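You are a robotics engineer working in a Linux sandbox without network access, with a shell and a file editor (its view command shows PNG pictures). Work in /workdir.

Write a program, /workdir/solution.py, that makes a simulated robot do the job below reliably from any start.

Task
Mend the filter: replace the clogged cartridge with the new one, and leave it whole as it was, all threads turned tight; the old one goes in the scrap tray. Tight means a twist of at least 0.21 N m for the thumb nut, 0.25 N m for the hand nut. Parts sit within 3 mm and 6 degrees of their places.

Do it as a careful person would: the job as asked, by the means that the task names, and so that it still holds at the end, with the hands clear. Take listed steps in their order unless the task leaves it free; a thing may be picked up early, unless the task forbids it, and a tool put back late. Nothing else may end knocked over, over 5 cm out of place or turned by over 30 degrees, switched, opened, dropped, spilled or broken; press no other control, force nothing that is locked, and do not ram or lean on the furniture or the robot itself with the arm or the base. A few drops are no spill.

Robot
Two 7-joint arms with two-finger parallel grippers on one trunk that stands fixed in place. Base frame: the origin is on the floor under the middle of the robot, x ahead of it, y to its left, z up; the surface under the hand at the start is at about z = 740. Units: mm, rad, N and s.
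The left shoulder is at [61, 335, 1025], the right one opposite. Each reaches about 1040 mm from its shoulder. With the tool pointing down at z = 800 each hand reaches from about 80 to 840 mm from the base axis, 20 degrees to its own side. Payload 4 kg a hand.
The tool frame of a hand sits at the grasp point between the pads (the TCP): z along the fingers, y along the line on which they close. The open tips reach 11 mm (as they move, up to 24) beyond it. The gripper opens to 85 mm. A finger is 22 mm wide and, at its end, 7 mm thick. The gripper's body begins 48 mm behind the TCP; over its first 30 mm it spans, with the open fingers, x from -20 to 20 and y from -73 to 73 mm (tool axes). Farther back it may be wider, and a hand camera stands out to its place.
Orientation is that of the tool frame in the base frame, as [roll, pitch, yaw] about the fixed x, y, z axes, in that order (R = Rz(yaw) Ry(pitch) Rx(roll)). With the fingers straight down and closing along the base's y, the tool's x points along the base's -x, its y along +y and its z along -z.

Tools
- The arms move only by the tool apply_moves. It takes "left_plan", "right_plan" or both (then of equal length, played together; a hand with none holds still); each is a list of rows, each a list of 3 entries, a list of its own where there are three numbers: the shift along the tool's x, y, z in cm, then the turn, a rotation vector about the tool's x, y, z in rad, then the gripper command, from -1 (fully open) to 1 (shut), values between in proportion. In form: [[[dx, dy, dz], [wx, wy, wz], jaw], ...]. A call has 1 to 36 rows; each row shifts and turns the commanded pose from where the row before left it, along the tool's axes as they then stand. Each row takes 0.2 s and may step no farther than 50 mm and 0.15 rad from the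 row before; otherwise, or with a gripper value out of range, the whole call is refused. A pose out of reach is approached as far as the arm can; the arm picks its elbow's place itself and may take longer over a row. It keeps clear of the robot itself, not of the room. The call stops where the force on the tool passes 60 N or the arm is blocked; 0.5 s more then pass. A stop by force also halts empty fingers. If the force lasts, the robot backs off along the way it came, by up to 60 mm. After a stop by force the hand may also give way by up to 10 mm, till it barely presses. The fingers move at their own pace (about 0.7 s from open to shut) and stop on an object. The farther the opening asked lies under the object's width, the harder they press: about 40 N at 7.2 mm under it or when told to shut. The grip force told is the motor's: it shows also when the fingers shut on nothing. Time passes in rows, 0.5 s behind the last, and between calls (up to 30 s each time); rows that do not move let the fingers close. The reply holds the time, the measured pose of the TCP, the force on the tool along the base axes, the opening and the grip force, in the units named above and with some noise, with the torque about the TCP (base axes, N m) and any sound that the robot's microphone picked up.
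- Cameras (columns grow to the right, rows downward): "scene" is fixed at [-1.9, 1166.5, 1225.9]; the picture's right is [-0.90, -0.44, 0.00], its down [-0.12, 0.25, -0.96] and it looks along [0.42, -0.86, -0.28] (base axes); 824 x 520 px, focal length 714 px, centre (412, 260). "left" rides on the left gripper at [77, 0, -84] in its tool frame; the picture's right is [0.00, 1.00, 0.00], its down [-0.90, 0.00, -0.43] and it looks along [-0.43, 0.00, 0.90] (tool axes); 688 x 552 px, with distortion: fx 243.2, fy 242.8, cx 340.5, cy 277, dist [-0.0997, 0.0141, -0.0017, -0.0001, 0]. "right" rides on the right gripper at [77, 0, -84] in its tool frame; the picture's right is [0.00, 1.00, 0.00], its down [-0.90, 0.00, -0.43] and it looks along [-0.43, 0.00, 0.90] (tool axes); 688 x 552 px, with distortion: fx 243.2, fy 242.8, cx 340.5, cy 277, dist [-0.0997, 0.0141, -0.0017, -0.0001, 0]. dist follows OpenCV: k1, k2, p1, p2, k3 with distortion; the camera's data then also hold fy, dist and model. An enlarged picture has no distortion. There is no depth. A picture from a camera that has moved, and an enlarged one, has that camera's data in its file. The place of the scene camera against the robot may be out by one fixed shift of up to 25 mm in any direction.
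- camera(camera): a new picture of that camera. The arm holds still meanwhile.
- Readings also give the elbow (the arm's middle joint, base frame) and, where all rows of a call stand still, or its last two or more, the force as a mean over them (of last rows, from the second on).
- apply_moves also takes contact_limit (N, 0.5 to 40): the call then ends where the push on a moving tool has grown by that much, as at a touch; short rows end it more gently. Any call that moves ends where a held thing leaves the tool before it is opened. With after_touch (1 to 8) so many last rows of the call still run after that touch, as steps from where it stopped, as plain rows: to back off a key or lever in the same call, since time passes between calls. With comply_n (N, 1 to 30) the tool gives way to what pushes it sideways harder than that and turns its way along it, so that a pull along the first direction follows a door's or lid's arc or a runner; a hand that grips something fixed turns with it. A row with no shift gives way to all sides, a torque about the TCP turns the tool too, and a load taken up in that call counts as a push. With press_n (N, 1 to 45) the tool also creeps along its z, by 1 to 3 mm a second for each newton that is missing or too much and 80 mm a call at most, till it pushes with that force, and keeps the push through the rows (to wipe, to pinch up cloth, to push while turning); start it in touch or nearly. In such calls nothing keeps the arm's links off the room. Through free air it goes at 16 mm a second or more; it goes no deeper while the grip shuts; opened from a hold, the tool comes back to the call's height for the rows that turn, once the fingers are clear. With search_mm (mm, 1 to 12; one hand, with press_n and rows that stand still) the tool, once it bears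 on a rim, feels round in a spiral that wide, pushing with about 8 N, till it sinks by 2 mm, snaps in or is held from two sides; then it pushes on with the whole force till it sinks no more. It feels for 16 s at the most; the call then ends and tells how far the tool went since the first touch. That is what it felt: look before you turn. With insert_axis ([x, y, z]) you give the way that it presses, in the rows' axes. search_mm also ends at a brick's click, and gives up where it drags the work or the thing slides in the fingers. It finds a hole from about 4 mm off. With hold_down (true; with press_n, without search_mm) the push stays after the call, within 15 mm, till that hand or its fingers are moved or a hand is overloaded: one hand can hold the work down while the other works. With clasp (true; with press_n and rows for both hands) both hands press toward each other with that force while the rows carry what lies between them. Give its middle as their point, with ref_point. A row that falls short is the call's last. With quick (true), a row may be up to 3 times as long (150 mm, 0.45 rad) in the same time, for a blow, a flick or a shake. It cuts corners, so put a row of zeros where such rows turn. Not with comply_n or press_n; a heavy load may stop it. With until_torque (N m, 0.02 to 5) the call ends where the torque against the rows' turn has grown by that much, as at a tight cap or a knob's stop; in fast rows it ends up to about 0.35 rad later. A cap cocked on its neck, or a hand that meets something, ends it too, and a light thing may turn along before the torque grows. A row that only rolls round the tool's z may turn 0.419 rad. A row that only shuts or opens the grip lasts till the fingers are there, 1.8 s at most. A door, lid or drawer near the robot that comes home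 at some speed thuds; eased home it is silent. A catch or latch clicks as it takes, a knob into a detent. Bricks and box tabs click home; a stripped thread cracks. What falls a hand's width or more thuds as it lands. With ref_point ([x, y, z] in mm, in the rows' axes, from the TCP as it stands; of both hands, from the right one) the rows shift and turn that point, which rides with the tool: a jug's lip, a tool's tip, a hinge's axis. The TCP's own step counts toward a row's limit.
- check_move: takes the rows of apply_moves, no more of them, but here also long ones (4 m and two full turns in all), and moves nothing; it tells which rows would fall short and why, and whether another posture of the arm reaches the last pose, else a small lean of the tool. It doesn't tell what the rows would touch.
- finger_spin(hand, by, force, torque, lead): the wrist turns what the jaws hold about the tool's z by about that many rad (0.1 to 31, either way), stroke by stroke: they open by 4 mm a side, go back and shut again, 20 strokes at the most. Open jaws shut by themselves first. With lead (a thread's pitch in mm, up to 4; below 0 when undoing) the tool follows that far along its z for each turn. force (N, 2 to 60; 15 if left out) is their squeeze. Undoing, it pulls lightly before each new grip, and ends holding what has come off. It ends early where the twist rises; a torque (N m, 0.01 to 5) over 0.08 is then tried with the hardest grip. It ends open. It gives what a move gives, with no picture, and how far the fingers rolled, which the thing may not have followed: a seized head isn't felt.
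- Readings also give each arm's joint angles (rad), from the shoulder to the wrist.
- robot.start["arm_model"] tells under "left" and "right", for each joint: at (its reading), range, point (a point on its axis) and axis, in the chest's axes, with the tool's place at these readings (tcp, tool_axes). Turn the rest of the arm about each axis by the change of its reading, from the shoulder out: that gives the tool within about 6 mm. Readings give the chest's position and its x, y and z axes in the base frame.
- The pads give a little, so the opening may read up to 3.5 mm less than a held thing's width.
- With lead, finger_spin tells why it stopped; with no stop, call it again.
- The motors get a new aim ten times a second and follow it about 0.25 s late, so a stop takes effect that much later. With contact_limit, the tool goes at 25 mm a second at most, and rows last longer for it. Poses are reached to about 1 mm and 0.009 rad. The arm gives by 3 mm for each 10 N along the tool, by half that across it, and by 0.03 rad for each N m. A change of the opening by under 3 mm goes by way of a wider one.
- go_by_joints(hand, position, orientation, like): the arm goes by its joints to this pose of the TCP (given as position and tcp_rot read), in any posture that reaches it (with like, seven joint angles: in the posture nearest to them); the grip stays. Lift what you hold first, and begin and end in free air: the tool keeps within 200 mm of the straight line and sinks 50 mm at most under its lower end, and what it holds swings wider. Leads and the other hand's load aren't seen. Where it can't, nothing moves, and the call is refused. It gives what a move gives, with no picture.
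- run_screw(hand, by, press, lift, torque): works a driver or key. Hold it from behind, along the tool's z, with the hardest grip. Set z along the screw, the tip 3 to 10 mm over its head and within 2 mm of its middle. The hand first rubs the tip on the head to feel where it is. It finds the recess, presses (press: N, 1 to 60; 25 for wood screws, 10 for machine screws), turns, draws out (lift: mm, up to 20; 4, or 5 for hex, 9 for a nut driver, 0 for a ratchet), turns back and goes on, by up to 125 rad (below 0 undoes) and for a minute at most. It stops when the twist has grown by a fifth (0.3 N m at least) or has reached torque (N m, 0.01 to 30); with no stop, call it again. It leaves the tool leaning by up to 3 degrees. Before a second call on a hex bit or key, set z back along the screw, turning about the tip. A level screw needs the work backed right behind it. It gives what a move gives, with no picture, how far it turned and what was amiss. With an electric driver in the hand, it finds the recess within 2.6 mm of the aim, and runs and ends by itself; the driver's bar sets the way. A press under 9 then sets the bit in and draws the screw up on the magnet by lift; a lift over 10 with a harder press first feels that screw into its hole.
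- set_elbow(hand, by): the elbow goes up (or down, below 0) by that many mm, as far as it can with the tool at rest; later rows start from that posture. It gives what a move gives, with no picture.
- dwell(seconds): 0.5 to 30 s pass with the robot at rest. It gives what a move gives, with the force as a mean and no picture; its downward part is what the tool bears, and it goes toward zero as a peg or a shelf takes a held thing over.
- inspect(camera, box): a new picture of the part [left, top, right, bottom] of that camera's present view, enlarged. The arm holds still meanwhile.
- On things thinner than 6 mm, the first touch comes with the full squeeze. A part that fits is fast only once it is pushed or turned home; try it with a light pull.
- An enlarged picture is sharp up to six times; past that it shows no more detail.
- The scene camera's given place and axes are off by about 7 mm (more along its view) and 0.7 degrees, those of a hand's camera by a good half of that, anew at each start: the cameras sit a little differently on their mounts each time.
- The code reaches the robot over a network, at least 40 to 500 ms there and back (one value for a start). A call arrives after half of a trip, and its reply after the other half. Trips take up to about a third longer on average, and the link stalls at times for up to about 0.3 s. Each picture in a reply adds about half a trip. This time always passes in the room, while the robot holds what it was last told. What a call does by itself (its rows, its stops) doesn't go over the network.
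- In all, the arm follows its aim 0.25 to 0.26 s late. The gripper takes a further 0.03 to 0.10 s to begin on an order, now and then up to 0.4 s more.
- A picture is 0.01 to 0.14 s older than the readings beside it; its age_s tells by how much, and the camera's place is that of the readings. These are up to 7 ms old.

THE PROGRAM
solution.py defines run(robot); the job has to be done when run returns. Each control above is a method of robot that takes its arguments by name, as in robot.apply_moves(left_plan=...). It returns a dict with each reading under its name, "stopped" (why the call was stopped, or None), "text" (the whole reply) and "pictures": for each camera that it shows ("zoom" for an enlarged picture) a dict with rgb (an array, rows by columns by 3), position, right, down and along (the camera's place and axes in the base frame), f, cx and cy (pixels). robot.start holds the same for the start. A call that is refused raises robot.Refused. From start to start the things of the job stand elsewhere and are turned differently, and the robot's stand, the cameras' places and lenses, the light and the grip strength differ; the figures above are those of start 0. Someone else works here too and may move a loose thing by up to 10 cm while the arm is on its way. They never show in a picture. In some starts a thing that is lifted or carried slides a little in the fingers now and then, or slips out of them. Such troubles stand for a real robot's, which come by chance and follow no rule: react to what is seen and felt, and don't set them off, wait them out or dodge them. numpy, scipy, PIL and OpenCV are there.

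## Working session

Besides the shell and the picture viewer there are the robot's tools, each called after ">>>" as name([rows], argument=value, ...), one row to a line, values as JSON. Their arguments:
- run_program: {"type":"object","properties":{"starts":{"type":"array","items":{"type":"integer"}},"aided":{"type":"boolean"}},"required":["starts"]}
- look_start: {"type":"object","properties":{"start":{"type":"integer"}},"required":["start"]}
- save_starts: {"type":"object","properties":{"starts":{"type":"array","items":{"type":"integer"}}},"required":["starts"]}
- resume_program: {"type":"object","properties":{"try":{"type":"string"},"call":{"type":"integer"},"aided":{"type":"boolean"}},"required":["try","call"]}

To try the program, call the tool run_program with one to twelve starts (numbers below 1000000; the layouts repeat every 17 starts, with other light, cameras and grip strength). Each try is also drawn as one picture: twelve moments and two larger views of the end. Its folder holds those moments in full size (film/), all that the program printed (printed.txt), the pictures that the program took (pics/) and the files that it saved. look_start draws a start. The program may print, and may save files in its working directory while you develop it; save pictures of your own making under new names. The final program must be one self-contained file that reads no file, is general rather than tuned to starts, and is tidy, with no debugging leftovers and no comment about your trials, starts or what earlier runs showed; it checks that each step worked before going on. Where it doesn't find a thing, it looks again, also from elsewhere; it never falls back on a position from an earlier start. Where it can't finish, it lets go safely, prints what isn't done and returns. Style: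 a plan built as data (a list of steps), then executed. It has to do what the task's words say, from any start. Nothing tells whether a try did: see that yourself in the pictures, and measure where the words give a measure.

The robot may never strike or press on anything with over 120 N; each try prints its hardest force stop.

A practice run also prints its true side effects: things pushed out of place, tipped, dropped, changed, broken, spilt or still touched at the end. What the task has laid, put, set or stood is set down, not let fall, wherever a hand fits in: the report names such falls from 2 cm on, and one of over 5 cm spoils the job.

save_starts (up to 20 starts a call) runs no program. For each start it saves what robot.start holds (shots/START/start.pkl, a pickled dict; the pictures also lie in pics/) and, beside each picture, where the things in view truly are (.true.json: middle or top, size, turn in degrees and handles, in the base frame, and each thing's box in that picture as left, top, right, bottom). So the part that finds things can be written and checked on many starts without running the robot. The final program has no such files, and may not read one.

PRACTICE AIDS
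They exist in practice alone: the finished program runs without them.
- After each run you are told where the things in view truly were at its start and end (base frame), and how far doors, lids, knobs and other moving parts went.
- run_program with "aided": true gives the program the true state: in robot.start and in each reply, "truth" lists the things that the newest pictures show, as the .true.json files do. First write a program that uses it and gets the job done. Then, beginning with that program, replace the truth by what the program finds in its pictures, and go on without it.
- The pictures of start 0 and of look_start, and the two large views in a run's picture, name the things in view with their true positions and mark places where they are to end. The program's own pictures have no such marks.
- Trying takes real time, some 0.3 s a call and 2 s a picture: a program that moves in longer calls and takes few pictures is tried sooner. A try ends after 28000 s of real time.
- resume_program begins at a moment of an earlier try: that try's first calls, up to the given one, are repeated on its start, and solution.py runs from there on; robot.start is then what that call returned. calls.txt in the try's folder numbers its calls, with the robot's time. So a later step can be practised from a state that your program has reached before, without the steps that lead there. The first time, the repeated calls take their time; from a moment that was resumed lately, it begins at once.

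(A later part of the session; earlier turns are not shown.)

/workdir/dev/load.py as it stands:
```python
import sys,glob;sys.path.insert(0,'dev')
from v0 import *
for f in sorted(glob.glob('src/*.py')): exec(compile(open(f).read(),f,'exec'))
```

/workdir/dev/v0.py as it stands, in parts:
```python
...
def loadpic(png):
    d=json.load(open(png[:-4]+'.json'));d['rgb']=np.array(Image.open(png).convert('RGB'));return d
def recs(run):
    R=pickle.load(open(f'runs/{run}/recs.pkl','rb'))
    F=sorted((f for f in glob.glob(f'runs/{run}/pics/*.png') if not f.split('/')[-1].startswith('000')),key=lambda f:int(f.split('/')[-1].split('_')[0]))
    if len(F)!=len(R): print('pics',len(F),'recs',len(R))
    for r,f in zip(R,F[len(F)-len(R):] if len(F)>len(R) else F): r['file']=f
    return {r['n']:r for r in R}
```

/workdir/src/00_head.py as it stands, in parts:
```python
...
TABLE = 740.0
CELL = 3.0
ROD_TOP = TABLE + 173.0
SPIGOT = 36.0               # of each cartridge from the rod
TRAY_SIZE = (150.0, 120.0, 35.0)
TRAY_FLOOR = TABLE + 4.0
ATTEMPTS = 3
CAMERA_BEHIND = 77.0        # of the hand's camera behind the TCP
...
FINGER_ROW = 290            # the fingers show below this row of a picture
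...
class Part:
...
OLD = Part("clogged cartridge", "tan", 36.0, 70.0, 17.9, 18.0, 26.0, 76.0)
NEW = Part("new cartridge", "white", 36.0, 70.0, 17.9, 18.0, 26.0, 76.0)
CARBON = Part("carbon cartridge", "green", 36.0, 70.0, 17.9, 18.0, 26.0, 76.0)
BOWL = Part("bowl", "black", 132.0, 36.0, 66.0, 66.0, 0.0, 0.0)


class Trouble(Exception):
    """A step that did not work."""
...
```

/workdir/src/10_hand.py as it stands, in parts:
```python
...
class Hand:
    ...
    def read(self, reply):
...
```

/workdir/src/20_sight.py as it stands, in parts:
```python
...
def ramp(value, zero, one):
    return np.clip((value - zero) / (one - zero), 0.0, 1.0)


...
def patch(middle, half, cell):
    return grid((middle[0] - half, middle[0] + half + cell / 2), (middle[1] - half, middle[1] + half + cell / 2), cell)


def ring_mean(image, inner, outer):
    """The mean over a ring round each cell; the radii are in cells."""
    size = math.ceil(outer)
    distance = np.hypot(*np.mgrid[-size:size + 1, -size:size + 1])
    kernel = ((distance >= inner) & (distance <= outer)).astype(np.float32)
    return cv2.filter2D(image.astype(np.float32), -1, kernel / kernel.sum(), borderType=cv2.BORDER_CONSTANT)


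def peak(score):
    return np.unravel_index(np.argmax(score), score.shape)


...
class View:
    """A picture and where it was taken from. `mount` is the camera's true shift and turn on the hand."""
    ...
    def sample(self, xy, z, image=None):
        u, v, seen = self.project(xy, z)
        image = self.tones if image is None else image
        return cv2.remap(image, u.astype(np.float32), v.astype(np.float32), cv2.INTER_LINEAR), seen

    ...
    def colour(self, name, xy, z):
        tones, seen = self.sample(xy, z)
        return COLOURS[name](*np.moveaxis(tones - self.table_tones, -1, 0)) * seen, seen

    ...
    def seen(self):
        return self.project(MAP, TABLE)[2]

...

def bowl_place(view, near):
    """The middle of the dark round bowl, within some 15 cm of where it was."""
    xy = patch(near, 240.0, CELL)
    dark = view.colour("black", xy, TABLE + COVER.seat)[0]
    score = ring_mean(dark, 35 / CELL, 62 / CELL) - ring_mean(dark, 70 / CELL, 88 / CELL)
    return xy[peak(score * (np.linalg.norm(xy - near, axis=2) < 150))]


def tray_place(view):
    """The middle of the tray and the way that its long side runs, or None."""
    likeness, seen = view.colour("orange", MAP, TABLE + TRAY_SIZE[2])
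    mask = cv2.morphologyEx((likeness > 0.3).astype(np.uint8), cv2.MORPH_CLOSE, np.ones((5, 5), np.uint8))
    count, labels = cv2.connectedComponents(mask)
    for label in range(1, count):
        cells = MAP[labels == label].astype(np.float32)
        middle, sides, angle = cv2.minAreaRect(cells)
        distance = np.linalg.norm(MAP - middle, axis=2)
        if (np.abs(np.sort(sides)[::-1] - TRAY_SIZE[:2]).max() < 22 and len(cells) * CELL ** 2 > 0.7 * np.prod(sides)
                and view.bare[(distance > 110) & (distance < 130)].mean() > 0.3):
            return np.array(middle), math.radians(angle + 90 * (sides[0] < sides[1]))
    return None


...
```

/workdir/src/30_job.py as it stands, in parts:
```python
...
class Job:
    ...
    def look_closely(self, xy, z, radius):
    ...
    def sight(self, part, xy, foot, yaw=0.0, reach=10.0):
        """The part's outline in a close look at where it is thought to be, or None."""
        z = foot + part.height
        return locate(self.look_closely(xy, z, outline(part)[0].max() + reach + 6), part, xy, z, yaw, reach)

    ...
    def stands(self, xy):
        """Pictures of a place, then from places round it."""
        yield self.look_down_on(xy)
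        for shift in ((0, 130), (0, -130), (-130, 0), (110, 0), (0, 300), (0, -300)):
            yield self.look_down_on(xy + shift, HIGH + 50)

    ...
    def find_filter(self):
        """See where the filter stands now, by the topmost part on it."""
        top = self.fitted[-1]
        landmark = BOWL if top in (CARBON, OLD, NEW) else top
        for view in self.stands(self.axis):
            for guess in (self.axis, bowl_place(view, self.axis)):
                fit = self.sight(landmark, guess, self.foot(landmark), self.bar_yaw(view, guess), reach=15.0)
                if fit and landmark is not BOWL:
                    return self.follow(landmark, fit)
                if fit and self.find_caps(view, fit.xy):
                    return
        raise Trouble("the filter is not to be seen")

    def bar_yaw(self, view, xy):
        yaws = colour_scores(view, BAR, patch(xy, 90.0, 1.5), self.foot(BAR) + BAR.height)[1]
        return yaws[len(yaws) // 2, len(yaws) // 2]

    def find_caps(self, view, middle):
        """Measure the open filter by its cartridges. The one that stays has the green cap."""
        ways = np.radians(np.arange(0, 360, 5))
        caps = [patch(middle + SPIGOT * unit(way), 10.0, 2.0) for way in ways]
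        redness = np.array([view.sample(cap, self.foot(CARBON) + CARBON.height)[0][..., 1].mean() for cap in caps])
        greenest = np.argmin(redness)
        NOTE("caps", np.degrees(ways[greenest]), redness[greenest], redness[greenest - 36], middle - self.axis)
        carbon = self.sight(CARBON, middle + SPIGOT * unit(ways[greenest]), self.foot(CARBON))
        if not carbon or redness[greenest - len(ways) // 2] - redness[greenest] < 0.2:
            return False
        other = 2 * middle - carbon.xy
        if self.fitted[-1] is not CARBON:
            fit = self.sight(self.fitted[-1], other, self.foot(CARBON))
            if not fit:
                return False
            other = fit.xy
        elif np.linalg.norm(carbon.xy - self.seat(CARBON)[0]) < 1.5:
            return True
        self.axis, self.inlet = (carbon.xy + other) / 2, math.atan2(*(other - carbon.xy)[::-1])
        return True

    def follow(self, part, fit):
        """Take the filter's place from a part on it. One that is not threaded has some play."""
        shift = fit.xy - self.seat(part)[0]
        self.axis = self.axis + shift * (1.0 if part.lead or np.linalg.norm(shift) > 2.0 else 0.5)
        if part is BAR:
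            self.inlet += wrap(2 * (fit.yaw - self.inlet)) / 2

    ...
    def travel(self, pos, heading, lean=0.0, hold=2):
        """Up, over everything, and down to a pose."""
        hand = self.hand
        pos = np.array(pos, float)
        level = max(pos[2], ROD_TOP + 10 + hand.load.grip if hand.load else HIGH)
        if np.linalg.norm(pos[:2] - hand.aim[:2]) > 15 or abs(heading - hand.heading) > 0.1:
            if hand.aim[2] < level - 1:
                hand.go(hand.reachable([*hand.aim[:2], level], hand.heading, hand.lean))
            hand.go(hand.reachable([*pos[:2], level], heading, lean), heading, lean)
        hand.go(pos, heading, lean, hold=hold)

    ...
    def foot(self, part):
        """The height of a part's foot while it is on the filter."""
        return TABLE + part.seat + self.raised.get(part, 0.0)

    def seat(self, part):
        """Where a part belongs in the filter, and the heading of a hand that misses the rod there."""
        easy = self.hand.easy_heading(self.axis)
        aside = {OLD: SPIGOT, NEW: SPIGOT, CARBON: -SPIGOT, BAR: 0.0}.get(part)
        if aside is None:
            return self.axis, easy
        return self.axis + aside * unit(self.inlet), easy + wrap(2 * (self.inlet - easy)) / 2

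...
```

View /tmp/m.png

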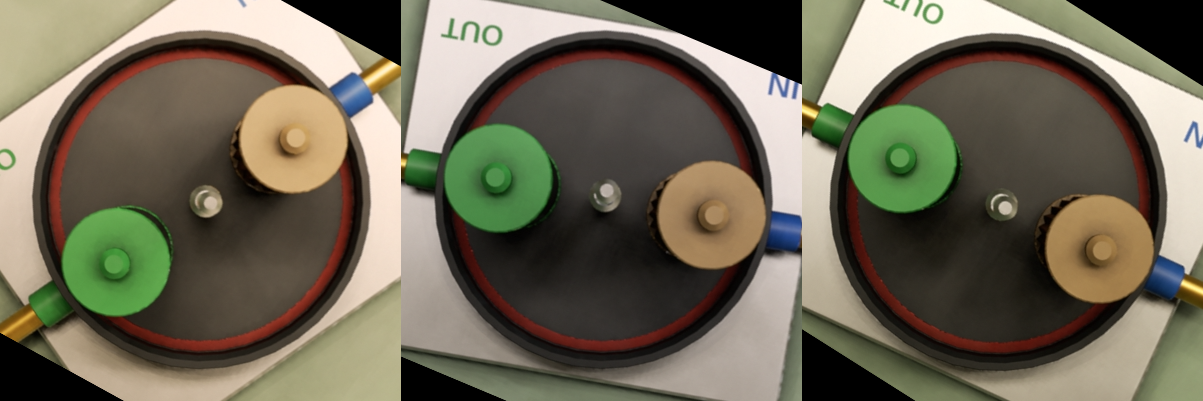

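```bash
cd /workdir && python3 - <<'EOF'
p='/workdir/src/20_sight.py';s=open(p).read()
i=s.index("def bowl_place");j=s.index("def tray_place")
s=s[:i]+'''def bowl_place(view, near):
    """The middle of the filter's dark bowl, within some 15 cm of where it was."""
    for reach, cell, band in ((150.0, CELL, 25.0), (8.0, 0.5, 4.0)):
        xy = patch(near, reach + BOWL_RADIUS + band, cell)
        dark = view.colour("black", xy, BOWL_TOP)[0]
        inside, outside = (ring_mean(dark, r / cell, (r + band) / cell) for r in (BOWL_RADIUS - band, BOWL_RADIUS))
        near = xy[peak((inside - outside) * (np.linalg.norm(xy - near, axis=2) < reach))]
    return near


'''+s[j:]
open(p,'w').write(s)
p='/workdir/src/00_head.py';s=open(p).read()
s=s.replace('BOWL = Part("bowl", "black", 132.0, 36.0, 66.0, 66.0, 0.0, 0.0)\n','').replace("TRAY_SIZE =","BOWL_RADIUS, BOWL_TOP = 67.5, TABLE + 36.0\nCLEAR = ROD_TOP + 20.0      # the foot of a part that is carried passes over everything at this height\nTRAY_SIZE =").replace("ATTEMPTS = 3","ATTEMPTS = 6")
open(p,'w').write(s)
p='/workdir/src/30_job.py';s=open(p).read()
i=s.index("        top = self.fitted[-1]\n");j=s.index('        raise Trouble("the filter is not to be seen")\n\n    def bar_yaw')
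s=s[:i]+'''        top = self.fitted[-1]
        for view in self.stands(self.axis):
            middle = bowl_place(view, self.axis)
            if top in (CARBON, OLD, NEW):
                if self.find_caps(view, middle):
                    return
                continue
            for guess in (self.axis, middle):
                fit = self.sight(top, guess, self.foot(top), self.bar_yaw(view, guess), reach=15.0)
                if fit:
                    return self.follow(top, fit)
'''+s[j:]
s=s.replace("ROD_TOP + 10 + ","CLEAR + ")
open(p,'w').write(s)
EOF
python3 - <<'EOF'
import os;os.chdir('/workdir')
exec(open('dev/load.py').read())
for run in sorted(glob.glob('runs/016*')):
    R=recs(run[5:]);out=[];seen=set()
    for n,r in R.items():
        T={t['name']:t for t in r['truth'] if 'centre' in t}
        if 'part' in r or 'lost' in r or 'filter head' not in T or n<30: continue
        c=np.array(T['filter head']['centre'][:2])
        pic=json.load(open(r['file'][:-4]+'.json'))
        if np.linalg.norm(np.array(pic['position'][:2])-c)>45: continue
        key=tuple(sorted(k for k in T if np.linalg.norm(np.array(T[k]['centre'][:2])-c)<45))
        if key in seen: continue
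        seen.add(key)
        v=View(loadpic(r['file']),r['rot'],r['mount'],rows=FINGER_ROW)
        e=bowl_place(v,c+[60,-71])-c
        out.append(f"{len(key)}:{e[0]:.1f},{e[1]:.1f}")
    print(run[9:],*out)
EOF
```

```text
start17 8:3.0,-2.0 7:3.0,-1.0 6:3.0,-1.0 5:2.0,-1.0 4:2.0,-1.0 3:2.0,-1.0 2:2.0,-1.0 3:2.0,-1.0 4:2.0,-1.0
start18 8:2.0,-0.5 7:2.0,-0.5 6:2.0,-0.5 5:2.0,-0.5 4:2.0,-0.5 3:2.0,-0.5 2:1.5,-0.5
start2 8:2.0,0.0 7:2.0,-0.5 6:2.0,0.5 5:1.5,0.0 4:1.5,0.0 3:1.5,0.0 2:1.5,0.0 3:1.5,0.0
start20 8:1.5,0.5 7:2.0,0.5 6:2.0,0.5 5:1.0,1.0 4:1.0,1.0 3:1.0,1.0 2:1.0,1.0 3:1.0,1.0
start22 8:0.0,0.5 7:0.5,1.0 6:0.0,0.5 5:-0.5,1.0 4:0.5,1.5 3:0.5,1.0 2:0.5,1.0 3:0.5,1.0
start23 8:1.0,-1.0 7:0.5,-0.5 6:1.0,-1.0 5:0.0,-0.5 4:0.0,-0.5 3:0.0,-0.5 2:0.5,-0.5 3:0.0,-0.5
start25 8:2.5,-0.5 7:2.5,-0.5 6:2.5,-0.5 5:2.0,-0.5 4:2.0,-0.5 3:2.5,-0.5 2:2.0,-0.5 3:2.5,-0.5 5:2.5,0.0
start27 8:3.0,-1.0 7:2.5,-1.5 6:3.0,-1.5 5:2.0,-1.5 4:2.0,-1.0 3:2.0,-1.5 2:1.5,-1.5
start30 8:2.5,-1.0 7:2.5,-1.0 6:2.5,-1.0 5:2.0,-1.5 4:2.0,-1.0 3:2.5,-1.5
start33 8:2.5,-0.5 7:2.5,-1.0 6:2.5,-1.0 5:1.5,-0.5 4:1.0,-1.0 3:1.5,-0.5 2:1.5,-0.5
start4 8:1.5,0.0 7:1.5,0.5 6:1.5,0.0 5:1.0,0.5 4:1.0,0.5 3:1.0,0.5
start7 8:3.0,0.0 7:3.0,0.0 6:3.5,0.0 5:2.0,0.5 4:2.5,0.5 3:2.5,0.5 2:2.0,0.5 3:2.5,0.0
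```

```bash
cd /workdir && python3 - <<'EOF'
p='/workdir/src/20_sight.py';s=open(p).read()
i=s.index("def bowl_place");j=s.index("def tray_place")
s=s[:i]+'''def bowl_place(view, near, reach):
    """The middle of the filter's dark bowl, within `reach` of a guess."""
    cell = max(0.5, reach / 50)
    band = 8 * cell
    xy = patch(near, reach + BOWL_RADIUS + band, cell)
    light = view.sample(xy, BOWL_TOP)[0][..., 0]
    dark = ramp(light, *np.percentile(light, 75) - [0.0, 1.0])
    inside, outside = (ring_mean(dark, r / cell, (r + band) / cell) for r in (BOWL_RADIUS - band, BOWL_RADIUS))
    return xy[peak((inside - outside) * (np.linalg.norm(xy - near, axis=2) < reach))]


'''+s[j:]
open(p,'w').write(s)
p='/workdir/src/30_job.py';s=open(p).read()
s=s.replace("middle = bowl_place(view, self.axis)","middle = bowl_place(view, self.axis, 150.0)")
i=s.index("        other = 2 * middle - carbon.xy\n");j=s.index("        self.axis, self.inlet = (carbon")
s=s[:i]+'''        if self.fitted[-1] is not CARBON:
            fit = self.sight(self.fitted[-1], 2 * middle - carbon.xy, self.foot(CARBON), reach=14.0)
            if not fit:
                return False
            other = fit.xy
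        elif np.linalg.norm(carbon.xy - self.seat(CARBON)[0]) < 1.5:
            return True
        else:
            other = 2 * bowl_place(self.look_closely(middle, BOWL_TOP, 85.0), middle, 8.0) - carbon.xy
'''+s[j:]
open(p,'w').write(s)
EOF
python3 - <<'EOF'
import os;os.chdir('/workdir')
exec(open('dev/load.py').read())
for run in sorted(glob.glob('runs/016*')):
    R=recs(run[5:]);out=[];seen=set();z=0
    for n,r in R.items():
        T={t['name']:t for t in r['truth'] if 'centre' in t}
        if 'lost' in r or 'filter head' not in T or n<30: continue
        c=np.array(T['filter head']['centre'][:2])
        pic=json.load(open(r['file'][:-4]+'.json'))
        if r.get('part')=='bowl' and z<2 and np.linalg.norm(r['xy']-c)<6:
            z+=1;e=bowl_place(View(loadpic(r['file']),r['rot'],r['mount']),c+[3,-2],8.0)-c;out.append(f"Z:{e[0]:.1f},{e[1]:.1f}")
        if 'part' in r or np.linalg.norm(np.array(pic['position'][:2])-c)>45: continue
        key=tuple(sorted(k for k in T if np.linalg.norm(np.array(T[k]['centre'][:2])-c)<45))
        if key in seen: continue
        seen.add(key)
        v=View(loadpic(r['file']),r['rot'],r['mount'],rows=FINGER_ROW)
        e=bowl_place(v,c+[-60,-71],150)-c
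        out.append(f"{len(key)}:{e[0]:.0f},{e[1]:.0f}")
    print(run[9:],*out)
EOF
```

```text
start17 8:2,-0 7:2,-0 6:2,-0 5:2,-0 4:2,-0 3:2,-0 Z:1.5,-1.5 Z:1.5,-1.5 2:2,-0 3:2,-0 4:2,-0
start18 8:2,-0 7:2,-0 6:2,-0 5:2,-0 4:2,-0 3:2,-0 Z:1.0,-0.5 Z:1.5,3.5 2:2,-0
start2 8:2,-0 7:2,-0 6:2,-0 5:2,-0 4:2,-0 3:2,-0 Z:0.5,0.0 Z:0.5,0.0 2:2,-0 3:2,-0
start20 8:-2,2 7:-2,2 6:2,2 5:2,-0 4:2,-0 3:2,2 Z:0.5,0.5 Z:0.5,0.5 2:2,-0 3:2,2
start22 8:-2,2 7:-2,2 6:-2,2 5:2,-0 4:2,2 3:2,-0 Z:-0.5,0.5 Z:0.0,3.5 2:2,-0 3:2,2
start23 8:-2,-0 7:-2,-0 6:-2,-0 5:2,-0 4:2,-0 3:2,-0 Z:0.5,-0.5 Z:0.5,-0.5 2:2,-0 3:2,-0
start25 8:2,-0 7:2,-0 6:2,-0 5:2,-0 4:2,-0 3:2,-0 Z:2.0,-0.5 Z:2.0,-0.5 2:2,-0 3:2,-0 5:2,-0
start27 8:2,-0 7:2,-0 6:2,-0 5:2,-0 4:2,-0 3:2,-0 Z:1.0,-1.5 Z:1.0,-1.5 2:2,-0
start30 8:2,-0 7:2,-0 6:2,-0 5:2,-0 4:2,-0 3:2,-0 Z:1.5,-1.5 Z:1.5,-1.5
start33 8:2,-0 7:2,-0 6:2,-0 5:2,-0 4:2,-0 3:2,-0 Z:0.5,-1.0 2:2,-0 Z:0.5,-0.5
start4 8:-2,2 7:-2,2 6:2,-0 5:2,-0 4:2,-0 3:2,-0 Z:0.5,0.0 Z:1.5,3.0
start7 8:2,-0 7:2,-0 6:2,-0 5:2,-0 4:4,-0 3:4,-0 Z:2.0,0.0 Z:2.0,3.5 2:4,-0 3:4,-0
```

```bash
cd /workdir && ls -la . src dev && wc -l src/*.py && cat src/00_head.py src/10_hand.py
```

```text
.:
total 120
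drwxr-xr-x  8 agent agent  4096 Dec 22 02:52 .
drwxr-xr-x 22 root  root   4096 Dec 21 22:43 ..
-rwxr-xr-x  1 agent agent   229 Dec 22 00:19 build.sh
drwxr-xr-x  2 agent agent  4096 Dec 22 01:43 dev
-rw-r--r--  1 agent agent   436 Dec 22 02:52 ev.py
-rw-r--r--  1 agent agent   855 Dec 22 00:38 mkexp.py
-rw-r--r--  1 agent agent   552 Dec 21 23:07 mont.py
drwxr-xr-x  2 agent agent  4096 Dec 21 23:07 pics
drwxr-xr-x 53 agent agent  4096 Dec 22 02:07 runs
drwxr-xr-x 19 agent agent  4096 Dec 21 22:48 shots
-rw-r--r--  1 agent agent   316 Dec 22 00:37 show.py
-rw-r--r--  1 agent agent 59403 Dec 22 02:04 solution.py
drwxr-xr-x  2 agent agent  4096 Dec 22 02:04 src
drwxr-xr-x  3 agent agent  4096 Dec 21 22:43 start0
-rw-r--r--  1 agent agent   528 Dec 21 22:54 summ.py

dev:
total 60
drwxr-xr-x 2 agent agent 4096 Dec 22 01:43 .
drwxr-xr-x 8 agent agent 4096 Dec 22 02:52 ..
-rw-r--r-- 1 agent agent  469 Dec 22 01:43 exp_head.py
-rw-r--r-- 1 agent agent 3916 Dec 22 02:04 harness.py
-rw-r--r-- 1 agent agent  247 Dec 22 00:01 head.py
-rw-r--r-- 1 agent agent 5208 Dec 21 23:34 lib0.py
-rw-r--r-- 1 agent agent  137 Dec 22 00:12 load.py
-rw-r--r-- 1 agent agent 1906 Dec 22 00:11 s1.py
-rw-r--r-- 1 agent agent  808 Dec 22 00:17 s2.py
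-rw-r--r-- 1 agent agent 1488 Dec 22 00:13 s3.py
-rw-r--r-- 1 agent agent 1555 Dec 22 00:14 s4.py
-rw-r--r-- 1 agent agent  913 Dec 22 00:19 s5.py
-rw-r--r-- 1 agent agent 1268 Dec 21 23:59 t1.py
-rw-r--r-- 1 agent agent 1237 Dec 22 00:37 v0.py

src:
total 72
drwxr-xr-x 2 agent agent  4096 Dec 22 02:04 .
drwxr-xr-x 8 agent agent  4096 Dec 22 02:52 ..
-rw-r--r-- 1 agent agent  2871 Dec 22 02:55 00_head.py
-rw-r--r-- 1 agent agent  8544 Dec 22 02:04 10_hand.py
-rw-r--r-- 1 agent agent 14830 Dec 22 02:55 20_sight.py
-rw-r--r-- 1 agent agent 29560 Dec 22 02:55 30_job.py
   68 src/00_head.py
  181 src/10_hand.py
  292 src/20_sight.py
  635 src/30_job.py
 1176 total
"""Replace the clogged cartridge of the rainwater filter and build the filter up again.

Lengths are in mm, angles in rad, forces in N, twists in N m; places are in the base frame.
"""
import functools
import math
from dataclasses import dataclass

import cv2
import numpy as np
from scipy.ndimage import gaussian_filter1d
from scipy.optimize import least_squares
from scipy.spatial.transform import Rotation

TABLE = 740.0
CELL = 3.0
ROD_TOP = TABLE + 173.0
SPIGOT = 36.0               # of each cartridge from the rod
BOWL_RADIUS, BOWL_TOP = 67.5, TABLE + 36.0
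CLEAR = ROD_TOP + 20.0      # the foot of a part that is carried passes over everything at this height
TRAY_SIZE = (150.0, 120.0, 35.0)
TRAY_FLOOR = TABLE + 4.0
ATTEMPTS = 6
CAMERA_BEHIND = 77.0        # of the hand's camera behind the TCP
HIGH = TABLE + 305.0        # an empty hand passes over everything at this height
HOVER = 65.0                # of the hand over its gripping height for a close look
SWING = 2.5                 # the wrist may turn this far from the middle of its range
PULL = 2.8                  # a nut is lifted in such steps to feel whether its thread holds
FINGER_ROW = 290            # the fingers show below this row of a picture
STOWED_JOINTS = (0.0, -0.3, 0.0, 1.3, 0.0, 1.1)


@dataclass(frozen=True)
class Part:
    name: str
    colour: str
    width: float            # between the jaws
    height: float           # from its foot to its top face
    face: float             # radius of its top face
    radius: float           # of the room it takes up
    seat: float             # of its foot over the table, in the filter
    grip: float             # of the TCP over its foot
    aside: float = 0.0      # of its middle ahead of the TCP, so that the hand misses the rod
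    lead: float = 0.0       # of its thread
    travel: float = 0.0     # along its thread, from tight to free
    twist: float = 0.0      # that it is turned tight with


HAND_NUT = Part("hand nut", "black", 38.0, 20.0, 16.7, 19.0, 163.0, 24.0, lead=1.0, travel=6.3, twist=0.36)
WASHER = Part("sealing washer", "red", 28.0, 10.0, 13.3, 14.0, 153.0, 25.5)
COVER = Part("filter cover", "blue", 44.0, 127.0, 20.7, 62.0, 26.0, 133.5)
THUMB_NUT = Part("thumb nut", "yellow", 30.0, 16.0, 14.5, 15.0, 106.0, 26.0, lead=1.5, travel=10.0, twist=0.3)
BAR = Part("clamp bar", "yellow", 24.0, 10.0, 12.0, 50.0, 96.0, 26.0, aside=30.0)
OLD = Part("clogged cartridge", "tan", 36.0, 70.0, 17.9, 18.0, 26.0, 76.0)
NEW = Part("new cartridge", "white", 36.0, 70.0, 17.9, 18.0, 26.0, 76.0)
CARBON = Part("carbon cartridge", "green", 36.0, 70.0, 17.9, 18.0, 26.0, 76.0)


class Trouble(Exception):
    """A step that did not work."""


class Lost(Trouble):
    """A part is not where it should be."""

    def __init__(self, part, what):
        super().__init__(f"the {part.name} {what}")
        self.part = part


# ---------------------------------------------------------------- the arms

def wrap(angle):
    return (angle + math.pi) % (2 * math.pi) - math.pi


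def unit(angle):
    return np.array([np.cos(angle), np.sin(angle)])


def turn(vector):
    return Rotation.from_rotvec(vector).as_matrix()


def tool_axes(heading, lean=0.0):
    """Fingers down and the camera looking along `heading`; a lean tips the fingers that way too."""
    c, s = math.cos(heading), math.sin(heading)
    return np.array([[-c, -s, 0.0], [-s, c, 0.0], [0.0, 0.0, -1.0]]) @ turn([0.0, -lean, 0.0])


def jaw_for(opening):
    return float(np.clip(1.0 - opening / 42.5, -1.0, 1.0))


class Hand:
    """One arm. It keeps its aim as a place, a heading that is not wrapped, and a lean."""

    def __init__(self, robot, side):
        self.robot, self.side = robot, side
        self.model = robot.start["arm_model"][side]
        self.chest = np.array(robot.start["chest position"], float)
        shoulder, elbow, wrist = np.array(self.model["point"])[1::2]
        self.shoulder = self.chest + shoulder
        self.length = np.linalg.norm(wrist - self.model["tcp"])
        upper, lower = np.linalg.norm(elbow - shoulder), np.linalg.norm(wrist - elbow)
        folded = np.linalg.norm([upper, 0.0] + lower * unit(self.model["range"][3][1]))
        self.span = (folded + 20.0, upper + lower - 15.0)
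        self.jaw, self.load = -1.0, None
        self.read(robot.start)
        self.aim, self.heading, self.lean = self.pos.copy(), self.measured_heading(), 0.0

    def read(self, reply):
        key = self.side + "_"
        self.pos = np.array(reply[key + "position"], float)
        self.rot = Rotation.from_euler("xyz", reply[key + "tcp_rot"]).as_matrix()
        self.joints = np.array(reply[key + "joint angles"], float)
        self.width = reply[key + "gripper_width"]
        self.force = np.array(reply.get(key + "mean force", reply[key + "wrist_force"]), float)
        self.twist = reply[key + "torque"][2]
        self.stopped = reply["stopped"]

    def measured_heading(self):
        return math.atan2(-self.rot[0, 1], self.rot[1, 1])

    def aim_here(self):
        self.aim, self.lean = self.pos.copy(), math.asin(self.rot[:2, 2] @ unit(self.measured_heading()))
        self.heading += wrap(self.measured_heading() - self.heading)

    def easy_heading(self, xy):
        """The heading that leaves the wrist in the middle of its range."""
        return math.atan2(self.shoulder[1] - xy[1], self.shoulder[0] - xy[0]) % (2 * math.pi)

    def within_range(self, xy, heading):
        easy = self.easy_heading(xy)
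        return easy + wrap(heading - easy)

    def stretch(self, pos, heading=0.0, lean=0.0):
        """By how much a pose is too far from the shoulder or, below zero, too near."""
        distance = np.linalg.norm(pos - self.length * tool_axes(heading, lean)[:, 2] - self.shoulder)
        return distance - np.clip(distance, *self.span)

    def reachable(self, pos, heading=0.0, lean=0.0):
        """The nearest place at the same height that the arm reaches."""
        pos = np.array(pos, float)
        for _ in range(100):
            stretch = self.stretch(pos, heading, lean)
            if not stretch:
                break
            pos[:2] += math.copysign(4.0, stretch) * unit(self.easy_heading(pos))
        return pos

    def by_joints(self, pos, rot, like):
        self.read(self.robot.go_by_joints(
            hand=self.side, position=[float(v) for v in pos], like=[float(v) for v in like],
            orientation=Rotation.from_matrix(rot).as_euler("xyz").tolist()))

    def unwind(self):
        """In free air, bring the elbow upright and the wrist to the middle of its range."""
        heading = self.easy_heading(self.aim)
        self.by_joints(self.aim, tool_axes(heading), [wrap(math.pi - heading), 0.2, 0.0, 1.5, 0.0, 1.45, 0.0])
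        self.heading, self.lean = heading, 0.0

    def stow(self):
        """Raise the arm in front of its own shoulder, out of the other arm's way."""
        joints = np.array([*STOWED_JOINTS, np.clip(self.joints[6], -2.6, 2.6)])
        rot, shift = np.eye(3), np.zeros(3)
        for axis, point, angle in zip(self.model["axis"], self.model["point"], joints - self.model["at"]):
            step = turn(np.array(axis) * angle)
            shift, rot = shift + rot @ (point - step @ point), rot @ step
        self.by_joints(self.chest + rot @ self.model["tcp"] + shift, rot @ np.array(self.model["tool_axes"]).T, joints)

    def still(self, count=1):
        return [[[0.0, 0.0, 0.0], [0.0, 0.0, 0.0], self.jaw]] * count

    def play(self, rows, **options):
        for first in range(0, len(rows), 36):
            self.read(self.robot.apply_moves(**{self.side + "_plan": rows[first:first + 36]}, **options))
            if self.stopped:
                break

    def check_load(self):
        if self.load and self.width < self.load.width - 5.0:
            part, self.load = self.load, None
            raise Lost(part, "slipped out of the fingers")

    def move(self, pos, heading=None, lean=None, step=40.0, hold=0, **options):
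        """A straight move. False where it ended early; the aim is then where it got to."""
        shift = np.array(pos, float) - self.aim
        swing = 0.0 if heading is None else heading - self.heading
        tip = 0.0 if lean is None else lean - self.lean
        count = max(1, math.ceil(np.linalg.norm(shift) / step), math.ceil(math.hypot(swing, tip) / 0.145))
        frames = [tool_axes(self.heading + swing * i / count, self.lean + tip * i / count) for i in range(count + 1)]
        rows = [[(a.T @ shift / count / 10).tolist(), Rotation.from_matrix(a.T @ b).as_rotvec().tolist(), self.jaw]
                for a, b in zip(frames, frames[1:])]
        self.play(rows + self.still(hold), **options)
        done = 1.0
        if self.stopped and abs(swing) * 60.0 > np.linalg.norm(shift):
            done = np.clip(0.5 + wrap(self.measured_heading() - self.heading - swing / 2) / swing, 0.0, 1.0)
        elif self.stopped and shift @ shift > 0.01:
            done = np.clip((self.pos - self.aim) @ shift / (shift @ shift), 0.0, 1.0)
        self.aim, self.heading, self.lean = self.aim + shift * done, self.heading + swing * done, self.lean + tip * done
        astray = (np.linalg.norm(self.pos - self.aim) > 10.0
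                  or abs(wrap(self.measured_heading() - self.heading)) > 0.1)
        if astray:
            self.aim_here()
        self.check_load()
        return not (self.stopped or astray)

    def go(self, pos, heading=None, lean=None, **options):
        """A straight move through free air."""
        if not self.move(pos, heading, lean, **options):
            raise Trouble(f"the hand did not get to {np.round(pos)}: {self.stopped or 'out of reach'}")

    def to_height(self, z, **options):
        return self.move([self.aim[0], self.aim[1], z], **options)

    def settle(self, tolerance=0.4):
        """Take out what the arm misses its aim by."""
        goal = tool_axes(self.heading, self.lean)
        for _ in range(5):
            miss = self.aim - self.pos
            twist = Rotation.from_matrix(self.rot.T @ goal).as_rotvec()
            askew = np.linalg.norm(twist) > 0.008
            if np.linalg.norm(miss[:2]) < tolerance and abs(miss[2]) < 2 * tolerance and not askew:
                return
            if np.linalg.norm(miss) > 25 or np.linalg.norm(twist) > 0.14:
                raise Trouble("the arm does not reach its aim")
            self.play([[(goal.T @ miss * 0.08).tolist(), (twist * 0.8 * askew).tolist(), self.jaw]] + self.still())
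            self.check_load()

    def set_jaw(self, opening, wait=1):
        self.jaw = jaw_for(opening)
        self.play(self.still(wait))

    def feel_in(self):
        """Feel round for the hole under the held part, and push the part on."""
        self.play(self.still(), press_n=8.0, search_mm=4.0)
        self.aim = self.pos.copy()
        self.check_load()

    def tighten(self, part):
        """Turn a nut until the twist is reached. True where it was."""
        self.load = None
        reply = self.robot.finger_spin(hand=self.side, by=4.0, force=20.0, torque=part.twist, lead=part.lead)
        self.read(reply)
        self.aim_here()
        self.heading, self.jaw = self.within_range(self.aim, self.heading), jaw_for(self.width)
        NOTE("tighten", reply["text"][-150:].replace("\n", " | "), self.heading - self.easy_heading(self.aim))
        return "rose to the torque" in reply["text"]
```

```bash
cd /workdir && cat src/20_sight.py
```

```text
# ---------------------------------------------------------------- seeing

def ramp(value, zero, one):
    return np.clip((value - zero) / (one - zero), 0.0, 1.0)


def grid(x_range, y_range, cell):
    return np.dstack(np.meshgrid(np.arange(*x_range, cell), np.arange(*y_range, cell), indexing="ij"))


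def patch(middle, half, cell):
    return grid((middle[0] - half, middle[0] + half + cell / 2), (middle[1] - half, middle[1] + half + cell / 2), cell)


def ring_mean(image, inner, outer):
    """The mean over a ring round each cell; the radii are in cells."""
    size = math.ceil(outer)
    distance = np.hypot(*np.mgrid[-size:size + 1, -size:size + 1])
    kernel = ((distance >= inner) & (distance <= outer)).astype(np.float32)
    return cv2.filter2D(image.astype(np.float32), -1, kernel / kernel.sum(), borderType=cv2.BORDER_CONSTANT)


def peak(score):
    return np.unravel_index(np.argmax(score), score.shape)


MAP = grid((90.0, 990.0), (-810.0, 810.0), CELL)

# How much a spot looks like a colour, from its brightness and its redness and blueness against the table's.
COLOURS = {
    "black": lambda light, red, blue: ramp(-light, 0.0, 1.0) * ramp(red, 0.5, 0.25),
    "white": lambda light, red, blue: ramp(light + 1.5 * np.minimum(red, 0.12) + 1.5 * np.minimum(blue, 0.22), -1.0, 1.5) * 4,
    "yellow": lambda light, red, blue: ramp(-blue, 0.05, 0.45) * ramp(red, 0.6, 0.4),
    "orange": lambda light, red, blue: ramp(red, 0.3, 0.55) * ramp(-blue, 0.05, 0.25),
    "red": lambda light, red, blue: ramp(red, 0.35, 0.8),
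    "blue": lambda light, red, blue: ramp(blue, 0.2, 0.5),
    "tan": lambda light, red, blue: ramp(red, 0.08, 0.22) * ramp(red, 0.6, 0.45) * ramp(light, -0.7, -0.3),
}


class View:
    """A picture and where it was taken from. `mount` is the camera's true shift and turn on the hand."""

    def __init__(self, picture, tool=np.eye(3), mount=np.zeros(6), rows=None):
        self.picture, self.tool, self.rows = picture, tool, rows or picture["rgb"].shape[0] - 2
        logs = np.log(picture["rgb"].astype(np.float32) + 10.0)
        self.tones = cv2.GaussianBlur(
            np.dstack([logs.mean(axis=2), logs[..., 0] - logs[..., 1], logs[..., 2] - logs[..., 1]]), (0, 0), 0.7)
        self.set_mount(mount)

    def set_mount(self, mount):
        axes = np.array([self.picture[name] for name in ("right", "down", "along")], float).T
        self.axes = turn(self.tool @ mount[3:]) @ axes
        self.place = self.picture["position"] + self.tool @ mount[:3]

    def project(self, xy, z):
        """The pixels of points at height z, and which of them are in the picture."""
        lens = self.picture
        xy = np.asarray(xy, float)
        ray = (np.concatenate([xy, np.broadcast_to(z, xy.shape[:-1])[..., None]], axis=-1) - self.place) @ self.axes
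        ahead = ray[..., 2] > 0.45 * np.linalg.norm(ray, axis=-1)
        x, y = np.moveaxis(ray[..., :2] / np.where(ahead, ray[..., 2], 1e6)[..., None], -1, 0)
        if "dist" in lens:
            k1, k2, p1, p2, k3 = lens["dist"]
            r2 = x * x + y * y
            k = 1 + r2 * (k1 + r2 * (k2 + r2 * k3))
            x, y = x * k + 2 * p1 * x * y + p2 * (r2 + 2 * x * x), y * k + p1 * (r2 + 2 * y * y) + 2 * p2 * x * y
        u, v = lens["cx"] + lens["f"] * x, lens["cy"] + lens.get("fy", lens["f"]) * y
        return u, v, ahead & (u > 1) & (v > 1) & (u < self.tones.shape[1] - 2) & (v < self.rows)

    def rays(self, xy, z):
        return (np.column_stack([xy, np.full(len(xy), z)]) - self.place) @ self.axes

    def land(self, rays, z):
        """Where rays, given in the camera's axes, come to height z."""
        ways = rays @ self.axes.T
        return self.place[:2] + ways[:, :2] * ((z - self.place[2]) / ways[:, 2:])

    def sample(self, xy, z, image=None):
        u, v, seen = self.project(xy, z)
        image = self.tones if image is None else image
        return cv2.remap(image, u.astype(np.float32), v.astype(np.float32), cv2.INTER_LINEAR), seen

    def table_tones(self):
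        tones, seen = self.sample(grid((280.0, 600.0), (-450.0, 600.0), 8.0), TABLE)
        return np.median(tones[seen] if seen.any() else self.tones.reshape(-1, 3), axis=0)

    def colour(self, name, xy, z):
        tones, seen = self.sample(xy, z)
        return COLOURS[name](*np.moveaxis(tones - self.table_tones, -1, 0)) * seen, seen

    def seen(self):
        return self.project(MAP, TABLE)[2]

    def bare(self):
        """The cells of the map that show the table with nothing on it: the largest stretch without edges."""
        smooth = cv2.GaussianBlur(self.tones, (0, 0), 1.0)
        steps = [cv2.Sobel(smooth, -1, *order, scale=0.125) for order in ((1, 0), (0, 1))]
        edges = np.sqrt(sum(step * step for step in steps).sum(axis=2))
        edges, seen = self.sample(MAP, TABLE, cv2.dilate(edges, np.ones((3, 3))))
        light, red, blue = np.moveaxis(self.sample(MAP, TABLE, smooth)[0] - self.table_tones, -1, 0)
        plain = seen & (edges < max(0.018, 3.0 * np.median(edges[seen]))) & (light > -0.9) & (np.hypot(red, blue) < 0.25)
        count, labels, stats, _ = cv2.connectedComponentsWithStats(plain.astype(np.uint8), connectivity=4)
        if count < 2:
            return plain
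        return labels == 1 + np.argmax(stats[1:, cv2.CC_STAT_AREA])


def footprint(part, yaw, margin, cell):
    """A mask of the part's top face, grown by a margin."""
    half = math.ceil((BAR.radius + 20 if part is BAR else part.face + 20) / cell)
    xy = np.dstack(np.mgrid[-half:half + 1, -half:half + 1]) * cell
    if part is BAR:
        return (np.abs(xy @ unit(yaw)) <= BAR.radius + margin) & (np.abs(xy @ unit(yaw + math.pi / 2)) <= BAR.face + margin)
    return np.linalg.norm(xy, axis=2) <= part.face + margin


def colour_scores(view, part, xy, z):
    """How well the part's colour and shape stand out at each cell, and at which yaw."""
    cell = xy[1, 0, 0] - xy[0, 0, 0]
    likeness, seen = view.colour(part.colour, xy, z)
    yaws = np.radians(np.arange(0, 180, 6) if part is BAR else [0])
    scores = []
    for yaw in yaws:
        inside, rim = footprint(part, yaw, -2.0, cell), footprint(part, yaw, 14.0, cell) & ~footprint(part, yaw, 4.0, cell)
        kernel = (inside / inside.sum() - rim / rim.sum()).astype(np.float32)
        scores.append(cv2.filter2D(likeness.astype(np.float32), -1, kernel))
    return np.max(scores, axis=0) * (ring_mean(seen, 0, (part.face + 14) / cell) > 0.99), yaws[np.argmax(scores, axis=0)]


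def best_cells(score, xy, count, apart, least):
    """The highest peaks of a score, some way apart."""
    score = score.copy()
    for _ in range(count):
        cell = peak(score)
        if score[cell] <= least:
            return
        yield cell
        score[np.linalg.norm(xy - xy[cell], axis=2) < apart] = -np.inf


def filter_places(views, bare):
    """Where the closed filter may stand: a patch that hides the table, with a dark bowl, yellow bar and black nut."""
    def mean_over_views(colour, z, inner, outer):
        looks = [view.colour(colour, MAP, z) for view in views]
        total = sum(ring_mean(likeness, inner / CELL, outer / CELL) for likeness, _ in looks)
        return total / np.maximum(sum(seen for _, seen in looks), 1)

    score = (ramp(ring_mean(~bare, 0, 75 / CELL), 0.7, 1.0) * ramp(ring_mean(bare, 110 / CELL, 140 / CELL), 0.1, 0.7)
             * ramp(mean_over_views("yellow", TABLE + BAR.seat + BAR.height, 0, 50), 0.0, 0.1)
             * mean_over_views("black", TABLE + COVER.seat, 35, 62)
             * (0.3 + mean_over_views("black", TABLE + HAND_NUT.seat + HAND_NUT.height, 0, 16)))
    return [MAP[cell] for cell in best_cells(score, MAP, 3, 80.0, 0.03)]


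def bowl_place(view, near, reach):
    """The middle of the filter's dark bowl, within `reach` of a guess."""
    cell = max(0.5, reach / 50)
    band = 8 * cell
    xy = patch(near, reach + BOWL_RADIUS + band, cell)
    light = view.sample(xy, BOWL_TOP)[0][..., 0]
    dark = ramp(light, *np.percentile(light, 75) - [0.0, 1.0])
    inside, outside = (ring_mean(dark, r / cell, (r + band) / cell) for r in (BOWL_RADIUS - band, BOWL_RADIUS))
    return xy[peak((inside - outside) * (np.linalg.norm(xy - near, axis=2) < reach))]


def tray_place(view):
    """The middle of the tray and the way that its long side runs, or None."""
    likeness, seen = view.colour("orange", MAP, TABLE + TRAY_SIZE[2])
    mask = cv2.morphologyEx((likeness > 0.3).astype(np.uint8), cv2.MORPH_CLOSE, np.ones((5, 5), np.uint8))
    count, labels = cv2.connectedComponents(mask)
    for label in range(1, count):
        cells = MAP[labels == label].astype(np.float32)
        middle, sides, angle = cv2.minAreaRect(cells)
        distance = np.linalg.norm(MAP - middle, axis=2)
        if (np.abs(np.sort(sides)[::-1] - TRAY_SIZE[:2]).max() < 22 and len(cells) * CELL ** 2 > 0.7 * np.prod(sides)
                and view.bare[(distance > 110) & (distance < 130)].mean() > 0.3):
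            return np.array(middle), math.radians(angle + 90 * (sides[0] < sides[1]))
    return None


def loose_places(view, part, bare):
    """Where the part may stand on the table, each with its yaw."""
    score, yaws = colour_scores(view, part, MAP, TABLE + part.height)
    open_round = ring_mean(bare, (part.radius + 14) / CELL, (part.radius + 32) / CELL)
    return score * ramp(open_round, 0.3, 0.9), yaws


def outline(part):
    """Points round the part's top face, and the way out of the face at each."""
    if part is not BAR:
        normals = unit(np.linspace(0, 2 * math.pi, 90, endpoint=False)).T
        return part.face * normals, normals
    sides = [([x, y * BAR.face], [0, y]) for y in (-1, 1) for x in np.linspace(-42, 42, 29)]
    ends = [([x * (BAR.radius - 1), y], [x, 0]) for x in (-1, 1) for y in np.linspace(-6, 6, 9)]
    return tuple(np.array(sides + ends, float).transpose(1, 0, 2))


def edge_offsets(view, points, normals, z, reach):
    """How far out from each point the first clear edge lies; nan where there is none."""
    step = 0.1
    offsets = np.arange(-reach - 0.5, reach + 0.5, step)
    tangents = normals[:, ::-1] * [-1, 1]
    lines = points[:, None] + offsets[:, None] * normals[:, None]
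    samples = [view.sample(lines + side * tangents[:, None], z) for side in np.linspace(-0.5, 0.5, 5)]
    profiles = np.mean([tones for tones, _ in samples], axis=0)
    blur = max(0.15, 1.0 * (view.place[2] - z) / view.picture["f"])
    slope = np.linalg.norm(gaussian_filter1d(profiles, blur / step, axis=1, order=1, mode="nearest"), axis=2) * blur / step
    floor = np.maximum(max(0.008, 3.0 * np.percentile(slope, 30)), 0.2 * slope.max(axis=1, keepdims=True))
    crest = (slope[:, 1:-1] > floor) & (slope[:, 1:-1] >= slope[:, :-2]) & (slope[:, 1:-1] > slope[:, 2:])
    return np.where(crest.any(axis=1) & samples[2][1].all(axis=1), offsets[1 + crest.argmax(axis=1)], np.nan)


@dataclass
class Fit:
    xy: np.ndarray
    yaw: float
    swell: float            # how much farther out the edge lies than it should
    share: float            # of the outline that agrees
    points: np.ndarray

    @property
    def good(self):
        return self.share > 0.55 and abs(self.swell) < 1.2


def fit_outline(view, part, xy, z, yaw=0.0):
    """Lay the outline of the part's top face on its edges, from a guess within a few mm."""
    model, ways = outline(part)
    xy, swell = np.array(xy, float), 0.0
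    for reach in (4.5, 3.0, 2.0, 1.5):
        spin = turn([0.0, 0.0, yaw])[:2, :2]
        arms, normals = (model + swell * ways) @ spin.T, ways @ spin.T
        offsets = edge_offsets(view, xy + arms, normals, z, reach)
        found = np.isfinite(offsets)
        if found.sum() < 15:
            return Fit(xy, yaw, swell, 0.0, arms[:0])
        levers = arms[:, 0] * normals[:, 1] - arms[:, 1] * normals[:, 0]
        effect = np.column_stack([normals, levers / 30.0, np.ones(len(arms))])[found]
        picks = np.random.default_rng(0).integers(found.sum(), size=(200, 6))
        trials = (np.linalg.pinv(effect[picks], rcond=0.02) @ offsets[found][picks][..., None])[..., 0]
        costs = np.minimum(np.abs(trials @ effect.T - offsets[found]), 0.5).mean(axis=1)
        change = trials[np.argmin(costs + 0.05 * np.abs(swell + trials[:, 3]))]
        for _ in range(3):
            agree = np.abs(effect @ change - offsets[found]) < 0.45
            change = np.linalg.lstsq(effect[agree], offsets[found][agree], rcond=0.02)[0]
        points = (xy + arms + offsets[:, None] * normals)[found][agree]
        xy, yaw, swell = xy + change[:2], yaw + change[2] / 30.0, float(np.clip(swell + change[3], -3.0, 3.0))
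    return Fit(xy, yaw, swell, agree.sum() / len(model), points)


def locate(view, part, xy, z, yaw=0.0, reach=12.0):
    """The part's top face in a close picture, within `reach` of a guess, or None."""
    cell = 0.5
    model, ways = outline(part)
    steps = round(reach / cell)
    area = patch(xy, np.abs(model).max() + reach + 8, cell)
    tones, seen = view.sample(area, z)
    slopes = np.array(np.gradient(cv2.GaussianBlur(tones, (0, 0), 1.2), axis=(0, 1))) * seen[..., None]
    guesses = []
    for trial_yaw in yaw + np.radians([-6, -3, 0, 3, 6] if part is BAR else [0]):
        spin = turn([0.0, 0.0, trial_yaw])[:2, :2]
        votes = 0.0
        for point, way in zip(model[::2] @ spin.T, ways[::2] @ spin.T):
            i, j = np.round((xy + point - area[0, 0]) / cell).astype(int)
            across = np.tensordot(way, slopes[:, i - steps:i + steps + 1, j - steps:j + steps + 1], 1)
            votes = votes + np.tanh(np.linalg.norm(across, axis=2) / 0.03)
        places = patch(xy, steps * cell, cell)
        guesses += [(votes[best], places[best], trial_yaw) for best in best_cells(votes, places, 3, 3.0, 0.0)]
    guesses.sort(key=lambda guess: -guess[0])
    fits = [fit_outline(view, part, place, z, trial_yaw) for _, place, trial_yaw in guesses[:3]]
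    return max((fit for fit in fits if fit.good), key=lambda fit: fit.share - 0.2 * abs(fit.swell), default=None)


def calibrate(sightings, z, radius, guess):
    """The camera's mount and the middle of a disc, from views and the points on its rim in each."""
    rays = [view.rays(points, z) for view, points in sightings]

    def misses(values):
        rims = []
        for (view, _), ray in zip(sightings, rays):
            view.set_mount(values[:6])
            rims.append(np.linalg.norm(view.land(ray, z) - values[6:8], axis=1) - radius - values[8])
        return np.concatenate([*rims, values[:3] / 5.0, values[3:6] / 0.01, values[8:] / 0.3])

    result = least_squares(misses, [0.0] * 6 + [*guess, 0.0], x_scale=[1, 1, 1, 0.01, 0.01, 0.01, 1, 1, 1])
    return result.x[:6], result.x[6:8], float(np.std(result.fun[:-7]))
```

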